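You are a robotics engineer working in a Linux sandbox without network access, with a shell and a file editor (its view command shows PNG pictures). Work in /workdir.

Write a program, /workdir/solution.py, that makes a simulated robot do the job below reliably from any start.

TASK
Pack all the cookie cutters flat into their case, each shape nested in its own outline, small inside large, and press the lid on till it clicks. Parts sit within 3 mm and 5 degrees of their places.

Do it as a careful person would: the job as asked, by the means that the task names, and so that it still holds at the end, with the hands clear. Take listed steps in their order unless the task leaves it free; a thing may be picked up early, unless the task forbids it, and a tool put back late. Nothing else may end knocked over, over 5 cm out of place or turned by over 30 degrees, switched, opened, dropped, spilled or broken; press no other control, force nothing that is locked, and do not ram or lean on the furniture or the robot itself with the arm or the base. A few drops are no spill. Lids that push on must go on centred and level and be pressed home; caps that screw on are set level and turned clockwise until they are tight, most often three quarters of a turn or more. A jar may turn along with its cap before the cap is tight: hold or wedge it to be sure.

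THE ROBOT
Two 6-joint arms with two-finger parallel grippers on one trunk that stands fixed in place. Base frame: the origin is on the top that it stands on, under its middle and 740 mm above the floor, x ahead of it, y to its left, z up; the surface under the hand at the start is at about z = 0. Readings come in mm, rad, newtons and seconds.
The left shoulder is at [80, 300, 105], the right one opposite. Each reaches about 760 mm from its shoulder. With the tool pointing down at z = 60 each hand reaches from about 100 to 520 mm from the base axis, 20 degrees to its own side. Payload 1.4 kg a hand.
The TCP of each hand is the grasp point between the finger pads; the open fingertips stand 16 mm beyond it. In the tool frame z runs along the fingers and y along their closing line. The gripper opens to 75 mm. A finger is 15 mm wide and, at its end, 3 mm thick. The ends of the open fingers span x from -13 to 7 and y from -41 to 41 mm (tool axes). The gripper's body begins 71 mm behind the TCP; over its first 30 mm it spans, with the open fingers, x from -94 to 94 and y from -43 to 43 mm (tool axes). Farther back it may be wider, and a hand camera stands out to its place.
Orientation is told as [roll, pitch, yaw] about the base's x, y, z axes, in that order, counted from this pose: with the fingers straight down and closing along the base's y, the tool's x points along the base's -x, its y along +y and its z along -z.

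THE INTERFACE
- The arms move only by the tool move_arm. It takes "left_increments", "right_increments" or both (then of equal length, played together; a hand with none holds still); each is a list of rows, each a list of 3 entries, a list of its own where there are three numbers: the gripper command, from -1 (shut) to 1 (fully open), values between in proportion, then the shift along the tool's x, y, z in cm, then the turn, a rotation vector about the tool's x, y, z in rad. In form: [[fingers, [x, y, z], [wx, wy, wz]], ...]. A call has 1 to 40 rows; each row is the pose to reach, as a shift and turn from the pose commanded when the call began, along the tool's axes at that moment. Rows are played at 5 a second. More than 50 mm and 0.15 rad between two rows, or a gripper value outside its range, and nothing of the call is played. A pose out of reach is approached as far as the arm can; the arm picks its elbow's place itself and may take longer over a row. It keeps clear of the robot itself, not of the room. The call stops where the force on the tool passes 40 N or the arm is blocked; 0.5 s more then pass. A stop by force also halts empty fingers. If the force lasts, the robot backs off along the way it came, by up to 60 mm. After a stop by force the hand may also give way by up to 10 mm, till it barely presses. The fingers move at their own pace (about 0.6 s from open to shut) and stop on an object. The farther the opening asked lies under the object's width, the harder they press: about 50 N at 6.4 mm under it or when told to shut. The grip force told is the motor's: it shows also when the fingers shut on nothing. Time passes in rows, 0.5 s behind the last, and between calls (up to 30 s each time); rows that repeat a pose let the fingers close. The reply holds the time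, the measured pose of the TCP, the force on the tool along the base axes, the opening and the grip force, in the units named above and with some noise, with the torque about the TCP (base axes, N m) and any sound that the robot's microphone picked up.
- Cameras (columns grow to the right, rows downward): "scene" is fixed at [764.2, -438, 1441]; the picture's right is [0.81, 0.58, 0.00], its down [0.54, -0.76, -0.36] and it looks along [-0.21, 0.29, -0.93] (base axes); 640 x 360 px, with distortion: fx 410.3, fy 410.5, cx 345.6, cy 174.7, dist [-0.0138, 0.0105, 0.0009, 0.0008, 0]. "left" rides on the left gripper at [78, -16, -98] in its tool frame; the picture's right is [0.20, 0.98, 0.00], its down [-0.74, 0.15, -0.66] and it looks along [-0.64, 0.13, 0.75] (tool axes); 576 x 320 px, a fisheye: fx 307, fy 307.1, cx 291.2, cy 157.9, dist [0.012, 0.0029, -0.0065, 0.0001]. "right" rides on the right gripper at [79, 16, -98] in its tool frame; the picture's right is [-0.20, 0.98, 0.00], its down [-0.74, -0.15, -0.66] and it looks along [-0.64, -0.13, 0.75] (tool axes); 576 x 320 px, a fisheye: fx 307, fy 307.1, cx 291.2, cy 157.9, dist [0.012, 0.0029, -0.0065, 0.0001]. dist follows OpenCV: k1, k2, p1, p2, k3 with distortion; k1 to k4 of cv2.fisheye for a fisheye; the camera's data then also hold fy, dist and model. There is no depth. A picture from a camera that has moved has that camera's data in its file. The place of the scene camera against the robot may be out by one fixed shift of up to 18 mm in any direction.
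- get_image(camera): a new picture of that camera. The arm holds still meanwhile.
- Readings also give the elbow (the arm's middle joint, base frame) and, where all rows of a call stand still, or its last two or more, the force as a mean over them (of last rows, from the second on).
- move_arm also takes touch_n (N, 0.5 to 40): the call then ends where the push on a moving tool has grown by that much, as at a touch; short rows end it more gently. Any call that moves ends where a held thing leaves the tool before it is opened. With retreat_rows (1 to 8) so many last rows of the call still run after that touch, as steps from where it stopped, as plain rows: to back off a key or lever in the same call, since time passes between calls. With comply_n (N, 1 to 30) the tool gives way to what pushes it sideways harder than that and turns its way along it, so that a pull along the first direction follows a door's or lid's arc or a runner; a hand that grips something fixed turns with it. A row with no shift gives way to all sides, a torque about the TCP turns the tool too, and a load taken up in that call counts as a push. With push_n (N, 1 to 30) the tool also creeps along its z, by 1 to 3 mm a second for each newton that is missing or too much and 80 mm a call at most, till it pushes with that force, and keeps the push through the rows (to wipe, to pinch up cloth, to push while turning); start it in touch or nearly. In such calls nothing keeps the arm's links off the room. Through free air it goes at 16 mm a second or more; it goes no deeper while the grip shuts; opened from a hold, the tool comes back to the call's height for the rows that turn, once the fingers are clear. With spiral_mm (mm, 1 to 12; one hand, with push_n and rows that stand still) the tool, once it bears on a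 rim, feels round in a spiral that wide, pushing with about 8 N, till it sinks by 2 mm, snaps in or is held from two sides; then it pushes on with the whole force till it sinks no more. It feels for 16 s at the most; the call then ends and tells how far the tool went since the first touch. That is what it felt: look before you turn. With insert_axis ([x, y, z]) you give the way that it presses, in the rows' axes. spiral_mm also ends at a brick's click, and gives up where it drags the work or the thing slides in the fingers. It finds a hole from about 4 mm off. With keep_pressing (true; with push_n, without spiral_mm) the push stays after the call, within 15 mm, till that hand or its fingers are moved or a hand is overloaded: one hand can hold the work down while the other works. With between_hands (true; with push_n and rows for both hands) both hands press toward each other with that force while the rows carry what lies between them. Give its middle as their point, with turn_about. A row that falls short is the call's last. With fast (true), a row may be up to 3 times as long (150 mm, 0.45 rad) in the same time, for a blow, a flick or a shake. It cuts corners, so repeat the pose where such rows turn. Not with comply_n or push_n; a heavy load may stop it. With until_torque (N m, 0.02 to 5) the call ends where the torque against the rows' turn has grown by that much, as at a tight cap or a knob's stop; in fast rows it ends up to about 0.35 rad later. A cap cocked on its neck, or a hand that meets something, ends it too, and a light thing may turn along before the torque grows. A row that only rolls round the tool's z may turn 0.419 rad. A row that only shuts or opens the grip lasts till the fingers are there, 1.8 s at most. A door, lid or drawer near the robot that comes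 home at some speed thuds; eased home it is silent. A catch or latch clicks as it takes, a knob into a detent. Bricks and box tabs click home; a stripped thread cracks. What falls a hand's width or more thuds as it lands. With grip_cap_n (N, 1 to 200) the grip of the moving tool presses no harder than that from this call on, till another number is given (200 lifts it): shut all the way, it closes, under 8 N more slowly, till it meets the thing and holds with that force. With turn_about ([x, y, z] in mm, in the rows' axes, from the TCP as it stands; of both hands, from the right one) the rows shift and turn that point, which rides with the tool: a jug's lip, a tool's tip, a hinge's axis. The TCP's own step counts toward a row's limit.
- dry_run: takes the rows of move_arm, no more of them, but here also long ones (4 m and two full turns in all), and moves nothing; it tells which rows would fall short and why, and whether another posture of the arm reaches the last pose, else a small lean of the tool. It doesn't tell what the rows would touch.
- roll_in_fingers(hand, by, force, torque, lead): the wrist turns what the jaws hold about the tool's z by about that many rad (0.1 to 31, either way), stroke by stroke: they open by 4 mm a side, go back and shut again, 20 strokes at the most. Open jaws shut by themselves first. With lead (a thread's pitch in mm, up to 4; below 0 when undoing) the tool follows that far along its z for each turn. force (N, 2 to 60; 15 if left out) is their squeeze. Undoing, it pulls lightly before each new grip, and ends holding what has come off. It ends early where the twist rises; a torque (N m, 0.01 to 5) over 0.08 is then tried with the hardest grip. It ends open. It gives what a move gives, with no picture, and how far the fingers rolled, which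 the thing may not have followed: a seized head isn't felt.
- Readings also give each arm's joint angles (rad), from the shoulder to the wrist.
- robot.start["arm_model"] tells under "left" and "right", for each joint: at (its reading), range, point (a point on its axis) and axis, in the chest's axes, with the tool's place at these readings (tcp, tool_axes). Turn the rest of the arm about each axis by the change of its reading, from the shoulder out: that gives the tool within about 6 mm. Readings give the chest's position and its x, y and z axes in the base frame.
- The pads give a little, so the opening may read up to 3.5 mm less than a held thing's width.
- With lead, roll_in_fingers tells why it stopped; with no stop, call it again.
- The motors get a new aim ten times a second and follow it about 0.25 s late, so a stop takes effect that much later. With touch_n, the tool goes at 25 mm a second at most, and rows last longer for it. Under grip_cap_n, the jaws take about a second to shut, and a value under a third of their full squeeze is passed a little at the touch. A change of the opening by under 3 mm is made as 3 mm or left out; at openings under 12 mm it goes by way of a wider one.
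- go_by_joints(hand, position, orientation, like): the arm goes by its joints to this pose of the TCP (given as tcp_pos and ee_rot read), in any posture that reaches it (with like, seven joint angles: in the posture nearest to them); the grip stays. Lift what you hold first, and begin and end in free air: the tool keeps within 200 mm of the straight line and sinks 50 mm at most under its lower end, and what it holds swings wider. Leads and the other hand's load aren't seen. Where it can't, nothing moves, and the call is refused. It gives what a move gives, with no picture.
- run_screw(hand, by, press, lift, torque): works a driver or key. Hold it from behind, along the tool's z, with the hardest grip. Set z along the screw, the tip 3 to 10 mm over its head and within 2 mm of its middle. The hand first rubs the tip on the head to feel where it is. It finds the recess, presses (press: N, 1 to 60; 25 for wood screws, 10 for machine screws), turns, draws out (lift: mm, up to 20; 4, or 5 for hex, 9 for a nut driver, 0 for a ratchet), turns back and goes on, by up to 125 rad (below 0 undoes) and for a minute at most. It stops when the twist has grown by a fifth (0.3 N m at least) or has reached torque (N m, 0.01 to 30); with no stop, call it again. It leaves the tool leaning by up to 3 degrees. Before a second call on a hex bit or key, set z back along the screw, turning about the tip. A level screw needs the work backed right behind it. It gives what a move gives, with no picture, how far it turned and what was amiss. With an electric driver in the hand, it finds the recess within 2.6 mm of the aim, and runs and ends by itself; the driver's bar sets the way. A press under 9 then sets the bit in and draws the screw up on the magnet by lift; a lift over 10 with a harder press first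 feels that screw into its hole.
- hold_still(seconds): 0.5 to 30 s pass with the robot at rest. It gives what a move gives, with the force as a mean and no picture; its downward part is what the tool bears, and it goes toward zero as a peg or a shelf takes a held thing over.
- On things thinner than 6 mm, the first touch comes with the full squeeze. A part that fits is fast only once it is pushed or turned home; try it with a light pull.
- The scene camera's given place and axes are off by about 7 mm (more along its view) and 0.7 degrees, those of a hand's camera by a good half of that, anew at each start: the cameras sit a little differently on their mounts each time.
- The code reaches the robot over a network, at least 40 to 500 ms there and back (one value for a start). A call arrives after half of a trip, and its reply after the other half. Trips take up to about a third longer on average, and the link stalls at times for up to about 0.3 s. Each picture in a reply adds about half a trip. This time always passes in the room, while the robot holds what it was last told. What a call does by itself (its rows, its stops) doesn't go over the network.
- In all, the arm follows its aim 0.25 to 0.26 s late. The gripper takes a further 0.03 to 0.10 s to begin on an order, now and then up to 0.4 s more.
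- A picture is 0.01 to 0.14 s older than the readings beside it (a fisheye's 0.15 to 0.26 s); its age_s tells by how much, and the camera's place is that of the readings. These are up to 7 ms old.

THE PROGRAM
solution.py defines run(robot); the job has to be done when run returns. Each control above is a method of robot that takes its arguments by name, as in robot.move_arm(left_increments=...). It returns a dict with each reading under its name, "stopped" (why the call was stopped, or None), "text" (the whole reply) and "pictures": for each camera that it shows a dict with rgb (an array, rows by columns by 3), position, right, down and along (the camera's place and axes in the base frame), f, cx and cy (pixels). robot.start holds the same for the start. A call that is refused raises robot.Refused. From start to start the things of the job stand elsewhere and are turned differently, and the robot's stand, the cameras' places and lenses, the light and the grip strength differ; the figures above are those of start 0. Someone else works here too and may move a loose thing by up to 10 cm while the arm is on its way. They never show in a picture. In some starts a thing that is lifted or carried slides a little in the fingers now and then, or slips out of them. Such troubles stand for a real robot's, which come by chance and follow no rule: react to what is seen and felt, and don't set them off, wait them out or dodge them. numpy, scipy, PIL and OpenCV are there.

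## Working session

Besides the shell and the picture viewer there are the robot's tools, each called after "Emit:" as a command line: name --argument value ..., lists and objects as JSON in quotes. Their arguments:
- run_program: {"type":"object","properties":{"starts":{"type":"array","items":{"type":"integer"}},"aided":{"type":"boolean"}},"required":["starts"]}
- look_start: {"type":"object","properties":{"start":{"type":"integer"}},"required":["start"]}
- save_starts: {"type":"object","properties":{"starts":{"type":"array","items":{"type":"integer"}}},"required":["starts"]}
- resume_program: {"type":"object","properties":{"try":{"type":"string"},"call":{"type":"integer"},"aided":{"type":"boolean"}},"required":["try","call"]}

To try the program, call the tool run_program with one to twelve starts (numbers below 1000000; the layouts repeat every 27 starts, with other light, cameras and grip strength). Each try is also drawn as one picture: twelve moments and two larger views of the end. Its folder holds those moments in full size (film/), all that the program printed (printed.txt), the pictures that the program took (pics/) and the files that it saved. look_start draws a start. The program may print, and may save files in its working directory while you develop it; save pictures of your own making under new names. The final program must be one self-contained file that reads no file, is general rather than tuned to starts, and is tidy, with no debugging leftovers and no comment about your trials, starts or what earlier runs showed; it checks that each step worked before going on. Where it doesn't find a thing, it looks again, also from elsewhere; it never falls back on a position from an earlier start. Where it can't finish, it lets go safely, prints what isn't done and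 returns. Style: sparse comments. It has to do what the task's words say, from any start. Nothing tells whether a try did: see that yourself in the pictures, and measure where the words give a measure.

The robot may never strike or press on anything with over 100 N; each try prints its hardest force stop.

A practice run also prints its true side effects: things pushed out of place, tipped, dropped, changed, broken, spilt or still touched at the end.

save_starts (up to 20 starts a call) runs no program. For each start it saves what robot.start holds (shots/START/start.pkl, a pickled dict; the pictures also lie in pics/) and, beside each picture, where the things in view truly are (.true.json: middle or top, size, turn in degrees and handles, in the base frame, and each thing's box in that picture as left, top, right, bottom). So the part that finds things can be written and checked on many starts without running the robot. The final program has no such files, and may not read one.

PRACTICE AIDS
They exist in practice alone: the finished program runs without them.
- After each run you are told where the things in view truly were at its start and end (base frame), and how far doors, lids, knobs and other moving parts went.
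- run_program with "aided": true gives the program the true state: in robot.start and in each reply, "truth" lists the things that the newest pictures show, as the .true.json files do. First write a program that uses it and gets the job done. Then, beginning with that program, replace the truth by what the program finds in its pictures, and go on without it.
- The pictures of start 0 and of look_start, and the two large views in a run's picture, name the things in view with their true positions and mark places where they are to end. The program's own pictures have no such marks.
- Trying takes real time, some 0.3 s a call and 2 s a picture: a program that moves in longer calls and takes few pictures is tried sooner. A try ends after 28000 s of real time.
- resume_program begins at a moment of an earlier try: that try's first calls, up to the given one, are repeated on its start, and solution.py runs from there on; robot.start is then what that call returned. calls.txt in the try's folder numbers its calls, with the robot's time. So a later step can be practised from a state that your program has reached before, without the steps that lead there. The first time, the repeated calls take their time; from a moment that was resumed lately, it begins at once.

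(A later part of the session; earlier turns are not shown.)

```bash
cd /workdir && cat src/70_hand.py
```

```text
# ---------------------------------------------------------------- seeing and handling

ROUGH = (8, 8, 6, 4, 3, 2, 2)


class Worker:
    """One arm at work, with what it knows of the table. The other arm stays folded."""

    def __init__(self, robot):
        self.robot, self.table = robot, Table()
        self.arm, self.idle = Arm(robot, 'left'), Arm(robot, 'right')
        self.main = self.plan = self.goal = self.held = self.sight = None
        self.held_width = self.attempts = 0

    @property
    def grasp(self):
        """The held thing in the tool's frame; sight has it in the camera's."""
        return self.arm.mount() @ self.sight

    def survey(self, picture=None):
        picture = picture or self.robot.get_image(camera='scene')['pictures']['scene']
        arms = self.arm, self.idle
        balls = np.vstack([POLE] + [arm.balls(arm.q) for arm in arms])
        self.table.update(TopView(View(picture), balls, [arm.chain.base[:2] for arm in arms]))
        if isinstance(self.held, Lid):
            self.table.lid = None
        log('survey', ' '.join(f'{c.level}{(c.shape or "")[:2]}' for c in self.table.loose), self.table.shift())  #D

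    def fold(self, arm, radius):
        arm.anchor()
        goal = hand_pose(*arm.chain.base[:2] + (radius, 0), 100, 0, 0)
        if not arm.follow([arm.angles(blend(arm.tool(), goal, s)) for s in np.linspace(0, 1, 6)[1:]]):
            print(f'The {arm.side} arm did not fold all the way.')

    def prepare(self):
        """Folds both arms out of the view, chooses the one nearer to the case and calibrates it there."""
        table = self.table
        if self.main is None:
            self.survey(self.robot.start['pictures']['scene'])
            for radius in (210, 170):
                for arm in (self.arm, self.idle):
                    self.fold(arm, radius)
                self.survey()
                if table.case is not None:
                    break
            else:
                raise Trouble('the case was not found')
            self.arm, self.idle = sorted((self.arm, self.idle), key=lambda arm: norm(arm.chain.base - table.case[:3, 3]))
            self.main = self.arm
            self.fold(self.idle, 175)
        told = table.case[:2, 3]
        self.calibrate()
        if norm(table.case[:2, 3] - told) < 45:
            table.shifts.append(table.case[:2, 3] - told)
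        for place in [cutter.place for cutter in table.loose] + [table.lid] * (table.lid is not None):
            place[:2, 3] += table.shift()
        self.survey()

    def calibrate(self):
        """Looks at the case from three sides, which tells how the arm's readings are off."""
        self.plan = Planner(self.arm, self.idle, self.table)
        self.find_case(fresh=True)
        for roll in (1.3, -1.3):
            if self.go_to_first(self.plan.viewpoints(apply(self.table.case, (0, 0, CASE_FLOOR)), [roll], [85, 110])):
                self.see_case(self.look(), wide=True)

    def change_arms(self):
        if not self.go_to_first([hand_pose(*self.arm.chain.base[:2] + (radius, 0), 100, 0, 0) for radius in (175, 210)]):
            raise Trouble('the arm could not be folded')
        self.arm, self.idle = self.idle, self.arm
        for cutter in self.table.loose:
            cutter.shape = None
        self.calibrate()

    def nearer_to_idle(self, thing):
        at = thing.place[:2, 3]
        return self.arm is self.main and norm(at - self.idle.chain.base[:2]) < norm(at - self.arm.chain.base[:2])

    def move(self, path, **options):
        if not self.arm.follow(path, **options):
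            raise Trouble('the arm was stopped')

    def travel(self, path):
        self.move(path)
        self.arm.anchor()

    def climb(self):
        path = self.plan.climb(self.arm.q)[1:]
        if path:
            self.move(path, step=18)
        if not self.arm.sure:
            self.arm.anchor()

    def way_to(self, q, onward=()):
        """A clear way to the joint angles that the robot has agreed to, or None."""
        if not self.arm.sure:
            self.climb()
        self.goal = self.arm.tool(([q] + list(onward))[-1])
        for path in itertools.islice(self.plan.routes(self.arm.q, q), 12):
            objection = self.arm.objection(path + list(onward))
            if objection != 'way':
                return None if objection else path
        return None

    def go_to_first(self, poses):
        for T in poses[:16]:
            path = self.way_to(self.arm.angles(T))
            if path:
                self.travel(path)
                return True
        return False

    def go_and_look(self, target, attempt, **options):
        """Takes a picture of a point, from a different side at each attempt."""
        rolls = [(0, .8, -.8, 1.6, -1.6), (.8, 1.6), (-.8, -1.6), (0,)][attempt % 4]
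        if self.held is None:
            self.arm.opening = 75.
        if not (self.go_to_first(self.plan.viewpoints(target, rolls, **options))
                or self.go_to_first(self.plan.viewpoints(target))):
            log('no viewpoint', target)  #D
        return self.look()

    def stand_back(self, attempt):
        """Takes a scene picture with the arm out of the way, to one side or the other."""
        swings = np.array([-1.2, .7, -.5, 0])[[attempt % 2, 2, 3]] * np.sign(-self.arm.chain.base[1])
        self.go_to_first([hand_pose(*self.arm.chain.base[:2] + 200 * unit_at(swing), 110, swing, 0) for swing in swings])
        self.survey()

    def look(self):
        return self.arm.look(empty=self.held is None)

    def contents(self, case):
        return [(cutter.body, case @ cutter.place) for nest in self.table.nests.values() for cutter in nest[-1:]]

    def load_in_view(self):
        return [] if self.held is None else [(self.held.body, self.sight)]

    def see_case(self, view, wide=False, fresh=False):
        """The case in the camera's frame, or None."""
        body, start = case_body(), inv(self.arm.camera()) @ self.table.case

        def fit_from(T, reach):
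            T = view.slide(body, T, reach, self.load_in_view() + self.contents(T)) if reach else T
            return view.fit(body, T, (15, 15, 15, .08, .08, .1), ROUGH, self.load_in_view() + self.contents(T))

        fit = fit_from(start, 0)
        if fresh or not fit.good(.62, 60):
            turns = np.arange(4) * PI / 2 if wide and not any(self.table.nests.values()) else [0]
            fits = [fit_from(start @ flat(0, 0, turn + more), 80 if wide else 40)
                    for turn in turns for more in ((0, .14, -.14) if wide else [0])]
            fit = best_fit(fits + [fit], 50)
        log('case', fit.share, fit.count, twist(inv(start) @ fit.place) * [1, 1, 1, 1e3, 1e3, 1e3], quiet=True)  #D
        if not fit.good(.5, 50):
            return None
        self.table.case, self.table.trust['case'] = self.arm.learn('case', fit, fresh), .68
        return fit.place

    def find_case(self, fresh=False):
        for attempt in range(5):
            view = self.go_and_look(apply(self.table.case, (0, 0, CASE_FLOOR)), attempt, heights=(110, 150))
            if self.see_case(view, True, fresh) is not None:
                return
            self.table.trust['case'] = .35
            self.stand_back(attempt)
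        raise Trouble('the case was not found')

    def match_cutter(self, view, level, near, radius, foot):
        """The best fit and the shape of a cutter of that size that lies on the table or, with a foot over 0, on a thing."""
        table, camera = self.table, self.arm.camera()
        case = inv(camera) @ table.case
        others = self.contents(case) + [(case_body(), case)] if foot else []
        packed = [apply(table.case, c.place[:3, 3])[:2] for nest in table.nests.values() for c in nest if c.level == level]

        def covers(xy):
            if not foot:
                return table.covers(xy, 6)
            return sum((norm(xy - at) < 34 - NEST_STEP * level for at in packed), ~table.covers(xy, 45)) > 0

        def best(starts, spread):
            fits = [(view.fit(cutter_body(shape, level), inv(camera) @ T, spread, others=others), shape) for shape, T in starts]
            return max(fits, key=lambda f: f[0].share * (f[0].count > 30), default=(Fit(None, 0, 0, None), None))

        guesses = view.guess_cutters(camera, level, table.missing(level), near, radius, foot, covers)
        fit, shape = best(guesses[:6], (8, 8, 5, .04, .04, .2))
        if guesses and not fit.good(.72):
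            tilts = [pose(HEIGHT * UP + z * UP, np.r_[turn, 0]) @ pose(-HEIGHT * UP)
                     for z in (5, 18) for turn in np.vstack([[0, 0], circle(.33, 6)])]
            fit, shape = best([(shape, T @ tilt) for shape, T in guesses[:3] for tilt in tilts], (10, 10, 10, .2, .2, .2))
        log('spot', level, near, foot, shape, fit.share, fit.count)  #D
        return fit, shape

    def spot_cutter(self, view, level, near, radius):
        """The cutter of that size that shows around a point, or None. The table takes note of it."""
        table = self.table
        for foot in (0., CASE_RIDGE)[:1 + table.covers(near, radius)]:
            fit, shape = self.match_cutter(view, level, near, radius, foot)
            if fit.good(.72) and norm(fit.place[:3, 3]) < 400:
                break
        else:
            return None
        cutter = Cutter(level, None, shape)
        self.note(cutter, fit, fresh=True)
        for old in [c for c in table.loose if c.level == level]:
            if old.shape == shape or norm((old.place - cutter.place)[:2, 3]) < 32:
                table.loose.remove(old)
                if not old.shape and not foot:
                    table.shifts.append(table.shift() + (cutter.place - old.place)[:2, 3])
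        table.loose.append(cutter)
        return cutter

    def note(self, cutter, fit, fresh=False):
        place = self.arm.camera() @ fit.place
        if abs(place[2, 3]) < 10 + 5 * fresh and tilt_of(place) < .08 and not self.table.covers(place[:2, 3]):
            self.arm.learn('thing', fit, fresh)
            place = self.arm.camera() @ fit.place
        cutter.place = levelled(place, place[2, 3]) if tilt_of(place) < .06 else place

    def see_again(self, cutter):
        view, back = self.look(), inv(self.arm.camera())
        others = self.contents(back @ self.table.case) + [(case_body(), back @ self.table.case)]
        for slide in (False, True):
            start = view.slide(cutter.body, back @ cutter.place, 30) if slide else back @ cutter.place
            fit = view.fit(cutter.body, start, (8, 8, 6, .04, .04, .1), ROUGH, others)
            log('again', fit.share, fit.count, twist(inv(back @ cutter.place) @ fit.place) * [1, 1, 1, 1e3, 1e3, 1e3], quiet=True)  #D
            if fit.good(.62 if slide else .7):
                return self.note(cutter, fit)
        trouble, cutter.shape = Trouble(f'the {cutter} is not where it was'), None
        raise trouble

    def see_held(self, view, case=None, known=True):
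        """Measures how the thing sits in the fingers. A faint picture does not overrule a known pose."""
        body, start = self.held.body, self.sight
        others = [] if case is None else self.contents(case) + [(case_body(), case)]
        fit = view.fit(body, start, (4, 4, 4, .08, .08, .1), ROUGH, others)
        if not fit.good(.78):
            pad = inv(self.arm.mount()) @ PAD
            starts = [view.slide(body, pad @ pose(turn=(0, turn, 0)) @ inv(pad) @ start, 30)
                      for turn in (0, .2, -.2, .4, -.4)]
            starts += [pad @ flat(0, 0, turn, 6) @ inv(pad) @ start for turn in (0, .08, -.08)]
            for _ in range(2):
                fit = best_fit([view.fit(body, T, (8, 8, 8, .2, .2, .2), ROUGH, others) for T in starts] + [fit])
                starts = [fit.place]
            steady = view.fit(body, start, (.1, .1, .1, .002, .002, .002), (2, 2), others)
            log('steady', steady.share, fit.share, quiet=True)  #D
            if known and steady.share > max(fit.share - .17, .3):
                return
        log('held', fit.share, fit.count, twist(inv(start) @ fit.place) * [1, 1, 1, 1e3, 1e3, 1e3], quiet=True)  #D
        if not fit.good(.55):
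            raise Trouble(f'the {self.held} does not show in the fingers')
        self.sight = fit.place

    def holds(self):
        """Whether the thing is still in the fingers."""
        if self.held_width > 20 and self.arm.width < 8:
            return False
        try:
            self.see_held(self.look())
        except Trouble:
            return self.arm.width > 8
        return True

    def hover(self, thing, grips):
        """Goes to just over the first grip that has a clear way, and returns that grip or None."""
        for grip in grips:
            goal = self.arm.angles(thing.place @ inv(grip.open) @ grip.back)
            path = self.way_to(self.plan.lifted(goal, 34), [goal])
            if path:
                log('pick', str(thing), thing.place[:3, 3], 'cost', grip.cost, 'q', goal * 1000, 'tilt', tilt_of(inv(grip.open) @ DOWN), grip.opening)  #D
                self.arm.opening = grip.opening
                self.travel(path)
                return grip
        return None

    def approach(self, thing, grip):
        """The joint angles at which the hovering tool comes down. For a far cutter the elbow stays as it is."""
        arm, goal = self.arm, thing.place @ inv(grip.open) @ grip.back
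        if grip.foot is None:
            return arm.angles(goal)
        tip = grip.open @ grip.foot
        return arm.q + arm.turns_for(tip, goal @ tip, -arm.miss(tip, goal @ tip)[:3])

    def reach(self, thing, grips, see):
        """Sets the open fingers about a thing. grips() plans for its place, and see() measures that anew."""
        arm, plan = self.arm, self.plan
        for attempt in range(2):
            grip = self.hover(thing, grips())
            if grip is None:
                return None
            see(thing)
            goal = self.approach(thing, grip)
            off = norm((arm.tool() - arm.tool(goal))[:2, 3])
            if arm.chain.margin(goal) > .018 and off < (30 if grip.foot is None else 7 + 8 * attempt):
                break
        else:
            raise Trouble(f'the {thing} is not where it was')
        if off > 8:
            self.move([plan.lifted(goal, 34)], step=12)
        self.move([plan.lifted(goal, rise) for rise in (28, 19, 10, 0)], step=12)
        see(thing)
        tolerance = np.array([2, 2, 1.2, .05, .05, 1 if thing.shape in ('round', 'lid') else .06])
        if grip.foot is not None:
            arrived = self.creep(thing, grip)
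        else:
            if grip.back[2, 3]:
                arm.trim(inv(grip.back) @ grip.open, thing.place, tolerance * [3, 1.5, 2, 2, 2, 2], 2)
                self.glide(thing.place @ inv(grip.open), -grip.back[2, 3])
                tolerance *= 2
            log('at grasp', arm.miss(grip.open, thing.place) * [1, 1, 1, 1e3, 1e3, 1e3])  #D
            arm.trim(grip.open, thing.place, tolerance)
            log('at grasp', arm.miss(grip.open, thing.place) * [1, 1, 1, 1e3, 1e3, 1e3])  #D
            arrived = norm(arm.miss(grip.open, thing.place) / tolerance) < 2.6
        if not arrived:
            self.back_off(grip)
            raise Trouble(f'the fingers did not get down beside the {thing}')
        return grip

    def creep(self, cutter, grip):
        """Slides the lower fingertip over the table up to the wall: the shoulder bears down while the wrist leans out."""
        arm, tip, order = self.arm, grip.open @ grip.foot, None
        for attempt in range(9):
            foot = cutter.place @ grip.foot
            miss = arm.miss(tip, foot)[:3]
            log('creep', miss, tilt_of(arm.tool() @ DOWN), cutter.place[:3, 3], tilt_of(cutter.place), arm.motor * 1000, (arm.aim - arm.motor) * 1000)  #D
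            if miss[0] > -1.6 - .15 * attempt and (miss[2] < 4 or miss[0] > 1.5):
                return miss[2] < 4 and abs(miss[1]) < 4.5
            step = arm.turns_for(tip, foot, -miss * [1, 1, 0])
            if order is None and abs(step[0]) > .0018 and attempt < 3:
                arm.nudge(step * BY_BASE)
            else:
                if order is None:
                    order = arm.motor + arm.friction(arm.drag, BY_SHOULDER, arm.q) + arm.shoulder_turn(foot, miss[2] + 6)
                else:
                    order = order + arm.shoulder_turn(foot, .7 * max(miss[2] - 1.5, 0))
                    order += step * min(.8, .025 / abs(step[3])) * (miss[2] < 6)
                if not arm.play(arm.spaced([arm.aim, order], 8, False) + [order] * 2):
                    return False
            self.see_again(cutter)
        return False

    def glide(self, goal, length):
        """Goes the last stretch along the fingers in steps, each making up for the miss of the one before."""
        arm, lead = self.arm, np.zeros(3)
        for left in np.linspace(length - 9, 0, int(length / 7)):
            stop = goal @ pose((0, 0, -left))
            self.move([arm.angles(pose(lead) @ stop)], step=6, free=False)
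            lead += (stop - arm.tool())[:3, 3]
            log('glide', (stop - arm.tool())[:3, 3], arm.q[2])  #D
            lead -= stop[:3, 2] * (lead @ stop[:3, 2]) / 2

    def back_off(self, grip):
        arm = self.arm
        arm.grip(grip.opening)
        if grip.back[2, 3]:
            self.move([arm.angles(arm.tool() @ grip.back)], step=6, free=False)

    def tip_up(self, cutter, grip):
        """Hooks the upper finger over a far cutter's rim and draws back, so that the wall leans into the fingers."""
        arm, tip, foot = self.arm, grip.open @ grip.foot, cutter.place @ grip.foot
        arm.play([arm.aim + BY_WRIST * (arm.motor - arm.aim + .045)])
        arm.grip(grip.opening - 4 - 6 * np.cos(tilt_of(grip.open @ DOWN)))
        order = arm.motor + .045 * BY_WRIST + arm.friction(arm.drag, -BY_SHOULDER, arm.q) / 2
        arm.play([order])
        for _ in range(3):
            left = 11 + arm.miss(tip, foot)[0]
            if left > 1.5:
                order = order + arm.turns_for(tip, foot, (-min(left, 7), 0, 0)) * (BY_SHOULDER + BY_WRIST)
                arm.play(arm.spaced([arm.aim, order], 5, False) + [order])
        log('tipped', arm.miss(tip, foot)[:3], arm.width)  #D

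    def shut(self, thing, grip, force):
        arm = self.arm
        if grip.foot is not None:
            self.tip_up(thing, grip)
        arm.grip(0, grip_cap_n=force)
        log('take', str(thing), grip.width, arm.width, arm.miss(grip.open, thing.place)[:3])  #D
        if not -7 < arm.width - grip.width < 5:
            self.back_off(grip)
            raise Trouble(f'the fingers missed the {thing}')

    def pick(self, thing, grips, see):
        """Takes a thing, lifts it and looks how it sits. False if there is no way to it."""
        arm, grip = self.arm, self.reach(thing, grips, see)
        if grip is None:
            return False
        self.shut(thing, grip, 200. if thing.shape == 'lid' else 18.)
        self.held, self.sight, self.held_width, self.attempts = thing, inv(arm.mount()) @ grip.shut, arm.width, 0
        self.plan.carry(grip.shut, thing.outline)
        self.table.remove(thing)
        self.climb()
        self.see_held(self.look(), known=False)
        self.plan.carry(self.grasp, thing.outline)
        return True

    def let_go(self, rise=34.):
        arm, self.held = self.arm, None
        self.plan.carry()
        arm.grip(arm.width + 14)
        self.move([self.plan.lifted(arm.q, rise * s) for s in (.3, .6, 1)], step=12)

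    def free_places(self, radius):
        """Spots of bare table in easy reach, with room for a thing of that radius."""
        table, base = self.table, self.main.chain.base[:2]
        xy = base + np.vstack([circle(r, int(r / 6)) for r in range(240, 580, 35)])
        inner = morph(table.top.top, cv2.MORPH_ERODE, 2 * radius + 40)
        xy = xy[inner[cell(xy - table.shift())] & (norm(xy) > radius + 110) & (xy[:, 0] > base[0])
                & (norm(xy - self.arm.chain.base[:2]) < 580) & (norm(xy - self.idle.tool()[:2, 3]) > radius + 130)]
        room = table.room(np.c_[xy, np.zeros(len(xy))], ['table']) - radius
        return xy[room > 18], room[room > 18]

    def set_aside(self, handy):
        """Stands the held thing on a free spot, if possible in a pose that is handy for the next grip."""
        arm, plan, thing = self.arm, self.plan, self.held
        now, options = arm.tool() @ self.grasp, []
        xy, room = self.free_places(thing.radius)
        costs = 40 / room + norm(xy - now[:2, 3]) / 200 + np.abs(norm(xy - self.main.chain.base[:2]) - 380) / 100
        X, want = plan.points(inv(self.grasp), arm.width + 14)
        height = np.clip((want - X[:, 2])[:-len(plan.load)].max() + .5, 0, 7)
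        for k in np.argsort(costs)[:24]:
            for yaw in np.arange(12) * PI / 6:
                place = flat(*xy[k], yaw, height)
                options.append((costs[k] + plan.rate(place @ inv(self.grasp), arm.width + 14), place))
        places = [place for cost, place in sorted(options, key=lambda o: o[0]) if cost < np.inf]
        plan.carry()
        best = list(itertools.islice(filter(handy, places[:24]), 1))
        plan.carry(self.grasp, thing.outline)
        for place in best + places[:12]:
            path = self.way_to(plan.lifted(arm.angles(place @ inv(self.grasp)), 36))
            if path:
                break
        else:
            raise Trouble(f'there is no free spot for the {thing}')
        log('aside', place[:2, 3], len(best))  #D
        self.travel(path)
        if not self.holds():
            raise Trouble(f'the {thing} has slipped out')
        goal = arm.angles(place @ inv(self.grasp))
        self.move([plan.lifted(goal, rise) for rise in (20, 10, 0)], step=10, free=False)
        log('put down', arm.miss(self.grasp, place) * [1, 1, 1, 1e3, 1e3, 1e3])  #D
        self.table.add(thing, levelled(arm.tool() @ self.grasp))
        self.let_go()

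    def recover(self):
        """Gets back to a known state after a trouble."""
        arm, table, thing = self.arm, self.table, self.held
        if self.plan is None:
            return
        self.plan.shunned += [] if self.goal is None else [self.goal]
        if thing is not None:
            arm.grip(0)
            if not self.holds():
                print(f'The {thing} has slipped out of the fingers.')
                table.add(thing if thing.shape == 'lid' else Cutter(thing.level, None), levelled(arm.tool() @ self.grasp))
                self.held = None
                self.plan.carry()
        self.climb()
        self.survey()

    def persist(self, step, tries):
        """Repeats a step that went wrong."""
        for attempt in range(tries):
            try:
                if attempt:
                    self.recover()
                return step()
            except (Trouble, self.robot.Refused) as trouble:
                log('TROUBLE', trouble)  #D
                if attempt == tries - 1:
                    raise Trouble(trouble)
                print(f'Trying again: {trouble}.')

    def let_go_safely(self):
        try:
            self.persist(lambda: self.held is None or self.set_aside(lambda place: True), 3)
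        except Trouble:
            height = (self.arm.tool() @ self.grasp)[2, 3]
            self.arm.follow([self.plan.lifted(self.arm.q, -height * s) for s in (.3, .6, 1)], step=8, free=False)
            self.arm.grip(75)
            self.held = None
        if self.plan is not None:
            self.arm.follow(self.plan.climb(self.arm.q), step=18)
```

```bash
cd /workdir && cat src/60_table.py
```

```text
# ---------------------------------------------------------------- the scene picture

CELL = 3.
GRID = np.stack(np.meshgrid(np.arange(-420, 1020, CELL), np.arange(-900, 900, CELL), indexing='ij'), -1)


def disc(size):
    return cv2.getStructuringElement(cv2.MORPH_ELLIPSE, (int(size / CELL) | 1,) * 2)


def morph(mask, operation, size):
    return cv2.morphologyEx(mask.astype(np.uint8), operation, disc(size)) > 0


def ring_mean(image, inner, outer):
    span = np.arange(-(outer // CELL), outer // CELL + 1) * CELL
    radius = np.hypot(span, span[:, None])
    kernel = ((radius >= inner) & (radius <= outer)).astype(np.float32)
    return cv2.filter2D(image.astype(np.float32), -1, kernel / kernel.sum())


def blobs(mask):
    count, labels = cv2.connectedComponents(mask.astype(np.uint8))
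    return [labels == k for k in range(1, count)]


def convex(mask):
    hull = cv2.convexHull(cv2.findNonZero(np.uint8(mask)))
    return cv2.fillConvexPoly(np.zeros(mask.shape, np.uint8), hull, 1) > 0


def cell(xy):
    return tuple(np.moveaxis(np.clip((xy - GRID[0, 0]) / CELL + .5, 0, np.array(GRID.shape[:2]) - 1).astype(int), -1, 0))


class TopView:
    """The scene picture seen from straight above, sorted by colour against the table's own."""

    def __init__(self, view, camera, balls):
        X = apply(inv(camera), np.dstack([GRID, GRID[..., 0] * 0 + HEIGHT / 2]))
        uv = view.pixel(X)
        shown = view.inside(uv) & (X[..., 2] > 0)
        logs = np.log(cv2.remap(view.rgb, uv.astype(np.float32), None, cv2.INTER_LINEAR) + 10)
        tones = np.dstack([logs[..., 0] - logs[..., 1], logs[..., 1], logs[..., 2] - logs[..., 1]])
        front = shown & (np.abs(GRID - [330, 0]) < [270, 420]).all(-1)
        front &= tones @ [2, 0, 1] < np.percentile(tones[front] @ [2, 0, 1], 55)
        tones -= np.median(tones[front], axis=0)
        plain = shown & (np.abs(tones[..., 0]) < .11) & (np.abs(tones[..., 2]) < .15)
        main = morph(morph(plain & (tones[..., 0] < .085), cv2.MORPH_OPEN, 30), cv2.MORPH_CLOSE, 110)
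        self.top = convex(max(blobs(main), key=np.sum))
        weight = (plain & self.top).astype(np.float32)[..., None] + 1e-4
        tones -= cv2.blur(tones * weight, (51, 51)) / cv2.blur(weight, (51, 51))[..., None]
        red, light, blue = np.moveaxis(tones * shown[..., None], -1, 0)
        self.bare = shown & self.top & (np.abs(red) < .08) & (np.abs(blue) < .1) & (np.abs(light + .1) < .3)
        self.light, self.shown = light, shown
        self.inks = {'red': ramp(red, .15, .35) * ramp(blue, -.12, 0) * ramp(red - blue, .05, .15),
                     'yellow': ramp(-blue, .08, .25) * ramp(red, .03, .12),
                     'blue': ramp(blue, .12, .3) * ramp(-red, -.15, -.05),
                     'white': ramp(light + red, .08, .25) * ramp(red, .02, .07) * ramp(blue, -.1, -.02)}
        self.hidden = np.zeros(main.shape, np.uint8)
        eye = camera[:3, 3]
        for x, y, z, radius in balls:
            scale = eye[2] / (eye[2] - z)
            at = (eye[:2] + ([x, y] - eye[:2]) * scale - GRID[0, 0]) / CELL
            cv2.circle(self.hidden, (int(at[1]), int(at[0])), int((radius * scale + 10) / CELL), 1, -1)
        self.hidden = (self.hidden > 0) | ~shown
        self.lid = self.find_square(ramp(red, .3, .5), LID_HALF)
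        self.case = self.find_square(ramp(light + 2 * red, .12, .3) * ramp(-red, -.55, -.4), CASE_HALF)

    def find_square(self, ink, half):
        """The pose of the square of that size that the ink fills best, and how well it does."""
        ink = np.where(self.hidden, .3, ink * self.top).astype(np.float32)
        span = np.arange(-54, 55) * CELL
        local, best = np.stack(np.meshgrid(span, span, indexing='ij'), -1), (None, 0.)
        for yaw in np.arange(0, PI / 2, PI / 48):
            size = np.abs(local @ flat(0, 0, yaw)[:2, :2]).max(-1) - half
            inside, outside = size < 0, (size >= 0) & (size < 18)
            score = cv2.filter2D(ink, -1, np.float32(inside / inside.sum() - .6 * outside / outside.sum()))
            if score.max() > best[1]:
                best = flat(*GRID.reshape(-1, 2)[score.argmax()], yaw), score.max()
        return best

    def cutters(self, covered):
        """Level and place of each coloured ring outside the covered area."""
        free = morph(self.top, cv2.MORPH_ERODE, 50) & ~covered & ~self.hidden
        around, found = ring_mean(self.bare, 40, 52), []
        for level, colour in enumerate(COLOURS):
            ink = self.inks[colour] * ~covered
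            score = ring_mean(ink, 0, 36 - 4 * level) - ring_mean(ink, 42 - 4 * level, 54 - 4 * level)
            score = cv2.GaussianBlur(score, (0, 0), 2)
            ok = free & (score > .13) & (score == cv2.dilate(score, disc(80))) & (around > .3)
            if colour == 'white':
                ok &= (around > .6) & (ring_mean(self.light, 14, 21) > ring_mean(self.light, 0, 8) + .1)
            found += [(level, xy) for xy in GRID[ok] if all(norm(xy - other) > 40 for _, other in found)]
        return found
```

```bash
cd /workdir && cat src/62_plan.py
```

```text
# ---------------------------------------------------------------- what stands where

POLE = np.array([[15 - .28 * z, 0, z, 42 if z < 50 else 31] for z in range(0, 900, 20)])
PAD = pose((-2, 0, 12))
GRIP_HEIGHT = 14.


def hand_pose(x, y, z, yaw, tilt, roll=0.):
    """The tool with the middle of its pads at x, y, z, its fingers leaning toward the yaw."""
    return flat(x, y, yaw, z) @ pose(turn=(0, -tilt, 0)) @ flat(0, 0, roll) @ DOWN @ inv(PAD)


@functools.lru_cache(None)
def spans(shape, level):
    """Where the pads can go on a cutter's outside, closing along y, and the width there."""
    P = dense(outline_of(shape, level), 40)
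    middle, first, count = {'star': (0, 0, 10), 'heart': (-2.55, PI / 4, 4),
                            'round': (0, 0, 24), 'square': (0, 0, 4)}[shape]
    found = []
    for yaw in first + np.arange(count) * 2 * PI / count:
        T = flat(0, middle, yaw)
        x, y = ((P - T[:2, 3]) @ T[:2, :2]).T
        y = y[np.abs(x) < 7.5]
        found.append((T @ flat(0, (y.max() + y.min()) / 2), y.max() - y.min()))
    return found


@functools.lru_cache(None)
def bites(shape, level):
    """Where the pads can go on one wall, closing along x from its outside in, and its thickness under them."""
    P, found = outline_of(shape, level), []
    edges, inward = np.roll(P, -1, 0) - P, grown(P, -1) - P
    long = norm(edges) > 22
    for at, way in zip(np.r_[P, (P + edges / 2)[long]], np.r_[inward, edges[long, ::-1] * [-1, 1]]):
        T = flat(*at, np.arctan2(way[1], way[0]))
        x, y = ((np.r_[dense(P, 40), dense(grown(P, -WALL), 40)] - at) @ T[:2, :2]).T
        x = x[(np.abs(y) < 6.6) & (x < 15)]
        if np.ptp(x) < 6.5:
            found.append((T @ flat(x.min(), 0), np.ptp(x)))
    return found


@functools.lru_cache(None)
def hand_points(side, width):
    """Points on the hand in the tool's frame, each with the room that it wants."""
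    rows = []
    for z in (16, 11, 6, 0, -7, -15, -26, -38, -50, -64):
        back, front, thick = (np.interp(-z, -FINGER[:, 0], FINGER[:, k]) for k in (1, 2, 3))
        rows += [(x, way * (width / 2 + y), z, 2.5 + max(-z, 0) / 16)
                 for x in np.linspace(back, front, 3 + (z < -20) * 2) for y in (0, thick + .8) for way in (-1, 1)]
    rows += [(x, y, z, 6) for x in np.linspace(-94, 15, 7) for y in np.linspace(-43, 43, 5) for z in (-71, -101)
             if abs(y) > 40 or x in (-94, 15)]
    aside = 17.5 if side == 'right' else -17.5
    return np.array(rows + [(86, aside, -107, 23), (55, aside / 2, -115, 18), (-44, 0, -130, 45), (-44, 0, -166, 45)])


class Grip:
    """A way to take a thing: its pose in the tool's frame before and after the fingers shut.

    The tool comes down at an offset, back, from the first of these. For a far cutter,
    foot is the place on its wall that the lower fingertip then creeps up to.
    """

    def __init__(self, cost, before, width, opening, after=None, back=np.eye(4), foot=None):
        self.cost, self.width, self.opening, self.back, self.foot = cost, width, min(opening, 75.), back, foot
        self.open, self.shut = before, before if after is None else after


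def best_first(grips):
    return sorted((grip for grip in grips if grip.cost < np.inf), key=lambda grip: grip.cost)[:30]


class Cutter:
    """A cutter; its shape is known once a hand's camera has seen it."""

    def __init__(self, level, place, shape=None):
        self.level, self.place, self.shape, self.faulty = level, place, shape, False

    @property
    def body(self):
        return cutter_body(self.shape, self.level)

    @property
    def outline(self):
        return outline_of(self.shape, self.level)

    @property
    def radius(self):
        return norm(self.outline).max() if self.shape else 39 - 4.5 * self.level

    def __str__(self):
        return f'{SIZES[self.level]} {self.shape or COLOURS[self.level]} cutter'


class Lid:
    shape, radius = 'lid', LID_HALF * 2 ** .5
    outline = dense(square(LID_HALF), 8)

    def __init__(self, place):
        self.place, self.body = place, lid_body()

    def __str__(self):
        return 'lid'


class Table:
    """The things on the table. Packed cutters are told in the case's frame, from the innermost on."""

    def __init__(self, arms):
        self.case = self.lid = self.top = self.overhang = None
        self.loose, self.nests = [], {shape: [] for shape in POCKETS}
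        self.shifts, self.trust, self.empty_spots = [], {'case': .35, 'lid': .35}, []
        self.in_reach = np.min([norm(GRID - arm.chain.base[:2]) for arm in arms], 0) < 850
        self.bare, self.open_air = np.zeros((2, *GRID.shape[:2]), bool)
        for arm in arms:
            self.open_air[cell(apply(arm.tool(), hand_points(arm.side, 75)[:, :3])[:, :2])] = True
            self.open_air[cell(arm.chain.base[:2] + square(45))] = True

    def shift(self):
        """How far the scene camera stands off its told place, as the working arm sees it."""
        return np.median(self.shifts, axis=0) if self.shifts else np.zeros(2)

    def shift_by(self, step):
        self.shifts = [self.shift() + step]
        self.lid = None if self.lid is None else flat(*step) @ self.lid
        for cutter in self.loose + self.empty_spots:
            cutter.place, cutter.shape = flat(*step) @ cutter.place, None

    def covers(self, xy, margin=0.):
        covered = np.zeros(xy.shape[:-1], bool)
        for place, half in ((self.lid, LID_HALF), (self.case, CASE_HALF)):
            if place is not None:
                covered |= np.abs((xy - place[:2, 3]) @ place[:2, :2]).max(-1) < half + margin
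        return covered

    def update(self, view, balls):
        """Takes in a scene picture; what the robot's balls hide in it stays as it was."""
        top = self.top = TopView(view, flat(*self.shift()) @ view.told, balls)
        outside = cv2.distanceTransform(np.uint8(~convex(top.top | self.open_air)), cv2.DIST_L2, 3) * CELL
        self.overhang = outside * np.where(top.shown, 1, .6)
        for name, (place, share) in (('lid', top.lid), ('case', top.case)):
            known = getattr(self, name)
            if share > self.trust[name]:
                self.trust[name] = min(share, .68)
                if known is None:
                    setattr(self, name, place)
                elif norm((place - known)[:2, 3]) > 35:
                    log('scene moves', name, share, place[:2, 3], known[:2, 3])  #D
                    setattr(self, name, flat(*place[:2, 3], yaw_of(known) + wrap(yaw_of(place) - yaw_of(known), PI / 2)))
        if self.shifts:
            self.bare = np.where(top.hidden, self.bare, top.bare)
            self.list_cutters(top.cutters(self.covers(GRID, 12) | ~self.in_reach))

    def list_cutters(self, spots):
        empty, kept = morph(self.top.bare, cv2.MORPH_ERODE, 30) & ~self.top.hidden, []
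        for cutter in self.loose:
            at = cutter.place[:2, 3]
            same = [spot for spot in spots if spot[0] == cutter.level and norm(spot[1] - at) < 36]
            if same and not cutter.shape:
                cutter.place = flat(*same[0][1])
            spots = [spot for spot in spots if all(spot is not other for other in same)]
            if same or not empty[cell(at)]:
                kept.append(cutter)
        self.loose = kept + [Cutter(level, flat(*xy)) for level, xy in spots
                             if not any(c.level == level and norm(c.place[:2, 3] - xy) < 25 for c in self.empty_spots)]

    def add(self, thing, place):
        thing.place = place
        if thing.shape == 'lid':
            self.lid = place
        else:
            self.loose.append(thing)

    def remove(self, thing):
        if thing.shape == 'lid':
            self.lid = None
        else:
            self.loose.remove(thing)

    def missing(self, level):
        """The shapes of that size that are still to be packed."""
        return [shape for shape, nest in self.nests.items()
                if (level < 3 or shape == 'round') and all(cutter.level != level for cutter in nest)]

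    def due(self, cutter):
        """Whether all the smaller ones of its shape are well packed."""
        return not (any(cutter.shape in self.missing(level) for level in range(cutter.level + 1, 4))
                    or any(inner.faulty for inner in self.nests[cutter.shape]))

    def unpack(self, shape):
        """Counts the outermost cutter of a nest as loose again."""
        cutter = self.nests[shape].pop()
        cutter.faulty = False
        self.add(cutter, self.case @ cutter.place)
        return cutter

    def seat(self, shape, turns=0):
        return flat(*POCKETS[shape], turns * 2 * PI / SYMMETRY[shape], CASE_FLOOR)

    def under(self, cutter, place):
        """The cutter and what it surrounds at that place."""
        inside = [c for c in self.loose if c.level > cutter.level and norm((c.place - place)[:2, 3]) < 8]
        in_pocket = norm((place - self.case @ self.seat(cutter.shape))[:2, 3]) < 8
        return [cutter] + inside + [cutter.shape] * int(in_pocket)

    def room(self, X, skip=()):
        """How far points stay from the table and from the things on it."""
        z = X[:, 2]
        discs = [(*c.place[:2, 3], c.radius, c.place[2, 3] + HEIGHT) for c in self.loose if c not in skip]
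        discs += [(*(self.case @ nest[-1].place)[:2, 3], nest[-1].radius, CASE_FLOOR + HEIGHT)
                  for shape, nest in self.nests.items() if nest and shape not in skip]
        room = z + 1000 * ('table' in skip)
        if 'case' not in skip:
            out = np.abs(apply(inv(self.case), X)[:, :2]).max(1) - CASE_HALF
            room = np.min([room, np.maximum(np.abs(out + 1.5) - 1.5, z - CASE_RIM), np.maximum(out, z - CASE_RIDGE + 2)], 0)
        if self.lid is not None and 'lid' not in skip:
            out = np.abs(apply(inv(self.lid), X)[:, :2]).max(1) - LID_HALF
            room = np.minimum(room, np.maximum(out, z - self.lid[2, 3] - LID_TOP))
            if 'knob' not in skip:
                discs.append((*self.lid[:2, 3], KNOB_RADIUS, self.lid[2, 3] + KNOB_TOP))
        if discs:
            x, y, radius, top = np.array(discs).T
            room = np.minimum(room, np.maximum(np.hypot(X[:, :1] - x, X[:, 1:2] - y) - radius, X[:, 2:] - top).min(1))
        return room


class Planner:
    """Rates poses of the working arm and finds ways between them."""

    TRAVEL_HEIGHT = 52.

    def __init__(self, arm, idle, table):
        self.arm, self.idle, self.table = arm, idle, table
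        self.shunned = []
        self.carry()

    def carry(self, grasp=np.eye(4), outline=np.zeros((0, 2))):
        self.load = np.c_[apply(grasp, np.c_[outline, outline[:, 0] * 0]), outline[:, 0] * 0 + 5]

    def polar(self, xy):
        d = xy - self.arm.chain.base[:2]
        return np.arctan2(d[1], d[0]), norm(d)

    def points(self, T, width):
        P = np.vstack([hand_points(self.arm.side, round(width)), self.load])
        return apply(T, P[:, :3]), P[:, 3]

    def clear_of_robot(self, q, X, want):
        """How far the arm stays from the pole, the other arm and its own foot."""
        tall = np.vstack([POLE, self.idle.balls(self.idle.q)])
        P = np.vstack([np.c_[X, want][want > 4], self.arm.balls(q).reshape(7, 7, 4)[:, 2:4].reshape(-1, 4)])
        tall = tall[norm(tall[:, :3] - X[0]) < 480]
        room = (norm(P[:, None, :3] - tall[:, :3]) - P[:, 3:] - tall[:, 3]).min(initial=99)
        off = X - self.arm.chain.base * [1, 1, 0]
        column = np.maximum(norm(off[:, :2]) - 45, X[:, 2] - 150)
        plate = np.maximum((np.abs(off[:, :2]) - [36, 100]).max(1), X[:, 2] - 20)
        return min(room, (np.minimum(column, plate) - want).min())

    def rate(self, T, width, skip=(), least=.04):
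        """The cost of a pose of the tool: infinite where it is out of reach or the hand would touch something."""
        margin = self.arm.margin(T)
        if margin < least:
            return np.inf
        q, (X, want) = self.arm.angles(T), self.points(T, width)
        hand = slice(len(X) - len(self.load))
        room, clear = (self.table.room(X[hand], skip) - want[hand]).min(), self.clear_of_robot(q, X, want)
        if min(room, clear) < 0:
            return np.inf
        stretch = ramp(FOREARM_BEND - q[2], -.7, -.2)
        failures = sum(norm(T[:3, 3] - S[:3, 3]) < 25 and gap(T, S)[1] < .35 for S in self.shunned)
        return (2 * ramp(-margin, -.25, 0) ** 2 + 3 * stretch ** 2 + 2 / (1 + room) + 4 * ramp(-clear, -32, 0) ** 2
                + self.overhang(X) / 20 + 2 * failures)

    def rate_fine(self, T, width, skip):
        """The cost of a pose for fine work, which a stretched elbow spoils."""
        return self.rate(T, width, skip) + 3 * ramp(-self.arm.angles(T)[2], -1.4, -.9)

    def overhang(self, X):
        """How far points stand out beyond the table's edge, where there may be a wall."""
        return self.table.overhang[cell(X[:, :2])].max()

    def lifted(self, q, rise):
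        """Straight up. A stretched elbow stays as it is, and the hand leans a little instead."""
        chain, goal = self.arm.chain, raised(self.arm.tool(q), rise)
        if q[2] > FOREARM_BEND + .9:
            up = self.arm.angles(goal)
            if chain.margin(up) > .03:
                return up
        up = q.copy()
        for _ in range(2):
            miss = (inv(self.arm.tool(up)) @ goal)[:3, 3]
            up[[1, 3]] += np.linalg.lstsq(chain.jacobian(up)[:3, [1, 3]], miss, rcond=None)[0]
            up[3] = min(up[3], chain.high[3] - .02)
        return up

    def lowest(self, q):
        X, want = self.points(self.arm.tool(q), self.arm.width)
        return (X[:, 2] - np.maximum(want - 6, 0)).min()

    def climb(self, q):
        rise = self.TRAVEL_HEIGHT - self.lowest(q)
        return [q] + [self.lifted(q, h) for h in np.linspace(0, rise, int(rise / 12) + 2)[1:]] if rise > 2 else [q]

    def escapes(self, q):
        """Ways up to the travel height: straight, or else after a step away from the robot's own parts."""
        yield self.climb(q)[1:]
        for distance in (8, 16, 30):
            steps = [self.arm.angles(flat(*xy) @ self.arm.tool(q)) for xy in circle(distance, 8)]
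            steps.sort(key=lambda step: -self.clear_of_robot(step, *self.points(self.arm.tool(step), 75)))
            yield from (self.climb(step) for step in steps[:5] if self.arm.chain.margin(step) > 0)

    def across(self, stops):
        """Joint angles that pass through the stops and stay level between them."""
        for a, b in zip(stops, stops[1:]):
            low = self.lowest(a), self.lowest(b)
            for s in np.linspace(0, 1, int(np.abs(b - a).max() / .1) + 2)[1:]:
                q = a + s * (b - a)
                yield self.lifted(q, low[0] + s * (low[1] - low[0]) - self.lowest(q)) if s < 1 else q

    def routes(self, start, goal):
        """Clear ways up, across and down; those that keep over the table come first."""
        up, down, spare = self.climb(start), self.climb(goal)[::-1], []
        allowed = 10 + max(self.overhang(self.points(self.arm.tool(q), 75)[0]) for q in (start, goal))
        least = min(self.clear_of_robot(up[-1], *self.points(self.arm.tool(up[-1]), 75)) - 3, 0)
        for between in itertools.chain([[]], self.detours(up[-1], down[0])):
            path, overhang = [], 0
            for q in self.across([up[-1]] + between + [down[0]]):
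                X, want = self.points(self.arm.tool(q), 75)
                path.append(q)
                overhang = max(overhang, self.overhang(X))
                if self.arm.chain.margin(q) < 0 or self.clear_of_robot(q, X, want) < least:
                    break
            else:
                if overhang < allowed:
                    yield up[1:] + path + down[1:]
                else:
                    spare.append((overhang, up[1:] + path + down[1:]))
        yield from (path for _, path in sorted(spare, key=lambda way: way[0]))

    def detours(self, a, b):
        """Stops for ways that keep nearer to the arm's foot or farther from it. A lid goes edge first, and tilted."""
        base, rolls, tilts = self.arm.chain.base[:2], (0, 1.5, -1.5), (0,)
        if len(self.load) == len(Lid.outline):
            x, y = (self.load[1] - self.load[0])[:2]
            rolls, tilts = wrap(np.arctan2(y, x), PI / 2) + np.array([0, 1, -1]) * PI / 2, (0, .3, .55)
        for tilt, z, radius, roll in itertools.product(tilts, (85, 130, 180, 250), (240, 160, 145, 130, 330), rolls):
            stops = [self.arm.angles(hand_pose(*base + radius * unit_at(q[0]), z, q[0], tilt, roll)) for q in (a, b)]
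            if self.arm.chain.margin(stops[0]) > 0 and self.lowest(stops[0]) > self.TRAVEL_HEIGHT - 8:
                yield stops

    def viewpoints(self, target, rolls=(0, .8, -.8, 1.6, -1.6), heights=(70, 105, 150, 200)):
        """Poses from which the camera has a point in open view, the better ones first."""
        swing, found = self.polar(target[:2])[0], []
        for roll, tilt, z, gaze in itertools.product(rolls, (0, .25, .5, .75, .95, -.3), heights, (.47, .62)):
            T = hand_pose(0, 0, z, swing, tilt, roll)
            eye, ray = apply(T, self.arm.seat[:3, 3]), T[:3, :3] @ [-np.sin(gaze), 0, np.cos(gaze)]
            distance = (target[2] - eye[2]) / ray[2]
            T[:2, 3] += (target - eye - distance * ray)[:2]
            if 0 < distance < 350:
                found.append(((distance / 150) ** 2 + 2 * max(np.arccos(-ray[2]) - .5, 0) + .4 * abs(roll) + .7 * abs(tilt), T))
        found = [(cost + self.rate(T, 75), T) for cost, T in found]
        return [T for cost, T in sorted(found, key=lambda f: f[0]) if cost < np.inf]

    def picks(self, cutter, place):
        """Grips across a cutter, the best first. Those that do not suit its pocket cost over 50."""
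        tilts = np.array([-.6, -.45, -.3, -.15, 0, .15, .3, .42, .54, .64, .72, .79])
        if tilt_of(place) > 1:
            tilts = -np.array([.8, 1, 1.2, 1.4, 1.6])

        def costs(rate, at):
            skip = self.table.under(cutter, at)
            return np.array([[rate(at @ T @ hand_pose(0, 0, GRIP_HEIGHT, 0, tilt), min(width + 14, 75), skip)
                              for tilt in tilts] for T, width in spans(cutter.shape, cutter.level)])

        pick = costs(self.rate, place) + 2 * np.abs(tilts)
        put = costs(self.rate_fine, self.table.case @ self.table.seat(cutter.shape))
        put += np.where(np.abs(tilts + .02) < .45, 3 * np.abs(tilts + .1), np.inf)
        kinds = len(put) // SYMMETRY[cutter.shape]
        cost = pick + np.minimum([put[k % kinds::kinds].min(0) for k in range(len(put))], 50)
        found = []
        for k, j in np.argwhere(np.isfinite(cost)):
            T, width = spans(cutter.shape, cutter.level)[k]
            found.append(Grip(cost[k, j], inv(T @ hand_pose(0, 0, GRIP_HEIGHT, 0, tilts[j])), width, width + 16))
        return best_first(found)

    def pinches(self, cutter):
        """Grips on one wall: from above, or for a far cutter with one finger over the other, which tips it up."""
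        place, found = raised(cutter.place, max(-cutter.place[2, 3], 0)), []
        swing, skip = self.polar(place[:2, 3])[0], self.table.under(cutter, place)
        for (wall, thick), side in itertools.product(bites(cutter.shape, cutter.level), (-1, 1)):
            T = wall @ hand_pose(thick / 2, 0, GRIP_HEIGHT + 2, side * PI / 2, 0)
            cost = self.rate(place @ T, 14, skip) + thick / 2 - (place @ T)[2, 3] / 10
            found.append(Grip(cost, inv(T), thick, 14))
            if abs(wrap(yaw_of(place @ wall) - swing)) > .9:
                continue
            for tilt, roll in itertools.product(np.arange(.78, 1.26, .04), (0, .25)):
                sin, cos, height = np.sin(tilt), np.cos(tilt), 2.5 + 6 * roll
                depth = (HEIGHT - height) * cos - thick * sin
                opening = (HEIGHT - height) * sin + (thick + 8) * cos + 2.5
                T = pose(turn=(0, -tilt, 0)) @ DOWN @ flat(0, 0, side * (PI / 2 - roll))
                tips = apply(T, [(-1, way * opening / 2, 16) for way in (-1, 1)])
                foot, T = wall @ pose(height * UP), pose(-tips[tips[:, 2].argmin()]) @ T
                q = self.arm.angles(place @ foot @ T)
                cost = self.rate(raised(place @ foot @ T, 5), opening, skip) + 80 / np.clip(depth, 1, 10)
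                cost += 2 * tilt + 6 * roll + abs(q[5] - self.arm.q[5]) / 2 + 200 * max(.62 - q[2], 0)
                shut = wall @ pose((thick / 2, 0, HEIGHT + 16 - depth)) @ DOWN @ flat(0, 0, side * PI / 2)
                back = inv(T) @ pose((-8, 0, 6), (0, .04, 0)) @ T
                found.append(Grip(cost, inv(foot @ T), thick, opening, inv(shut), back, foot))
        return best_first(found)

    def knob_grips(self, place):
        swing, found = self.polar(place[:2, 3])[0] - yaw_of(place), []
        for roll, tilt in itertools.product(np.arange(-5, 6) * .3, (0, .15, .3, .42, .52, .62, .72, .8)):
            T = hand_pose(0, 0, KNOB_FOOT + 3, swing + roll, tilt) @ pose((0, 0, 8 - 4 * tilt))
            cost = self.rate(place @ T, 60, ['knob'], .07) + 4 * tilt + .3 * abs(roll)
            found.append(Grip(cost, inv(T), 2 * KNOB_RADIUS, 60))
        return best_first(found)

    def knob_pinches(self, place):
        """Grips on the rim of a far knob, with one finger over it and the other under it, up against the stem."""
        (swing, reach), found = self.polar(place[:2, 3]), []
        # A far lid gets the benefit of the doubt until it is seen from close by.
        hoped = pose(np.r_[-7 * ramp(reach, 700, 760) * unit_at(swing), max(-place[2, 3], 0)]) @ place
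        for tilt, side, turn, short in itertools.product((1.28, 1.32), (-1, 1), (0, .12, .24), (3, 7, 11)):
            T = (flat(0, 0, swing - yaw_of(place) - side * turn) @ pose((-short, 0, KNOB_FOOT + 4), (0, -tilt, 0))
                 @ DOWN @ flat(0, 0, side * PI / 2, -16))
            cost = self.rate(hoped @ T, 26, ['lid'], .025) + tilt + turn + short / 2
            found.append(Grip(cost, inv(T), 15, 26, back=pose(-32 * UP)))
        return best_first(found)

    def lane(self, place, grip, home):
        """Poses of the tool that slide the pinched lid toward home, or None."""
        base, (swing, reach), found = self.arm.chain.base[:2], self.polar(place[:2, 3]), []
        outline = np.c_[Lid.outline, np.zeros(len(Lid.outline))]
        least = min(self.table.room(apply(place, outline), ['lid', 'table']).min() - 2, 14)
        allowed = self.overhang(apply(place, outline)) + 5
        for turn, radius in itertools.product(np.arange(-15, 16) * .06, np.arange(reach - 30, 450, -25)):
            places = [flat(*base + (reach + s * s * (radius - reach)) * unit_at(swing + s * turn), yaw_of(place) + s * turn)
                      for s in np.linspace(0, 1, 15)[1:]]
            swept, left = np.vstack([apply(T, outline) for T in places]), norm(places[-1][:2, 3] - home)
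            room = self.table.room(swept, ['lid', 'table']).min()
            if room > least and self.overhang(swept) < allowed and left < norm(place[:2, 3] - home) - 20:
                found.append((60 / max(room, 5) + abs(turn) + max(left, 490) / 25 + 3 * (left > 630), places))
        for _, places in sorted(found, key=lambda f: f[0]):
            poses = [T @ inv(grip.shut) for T in places]
            if all(self.rate(T, grip.width, ['lid'], 0) < np.inf for T in poses):
                return poses
        return None
```

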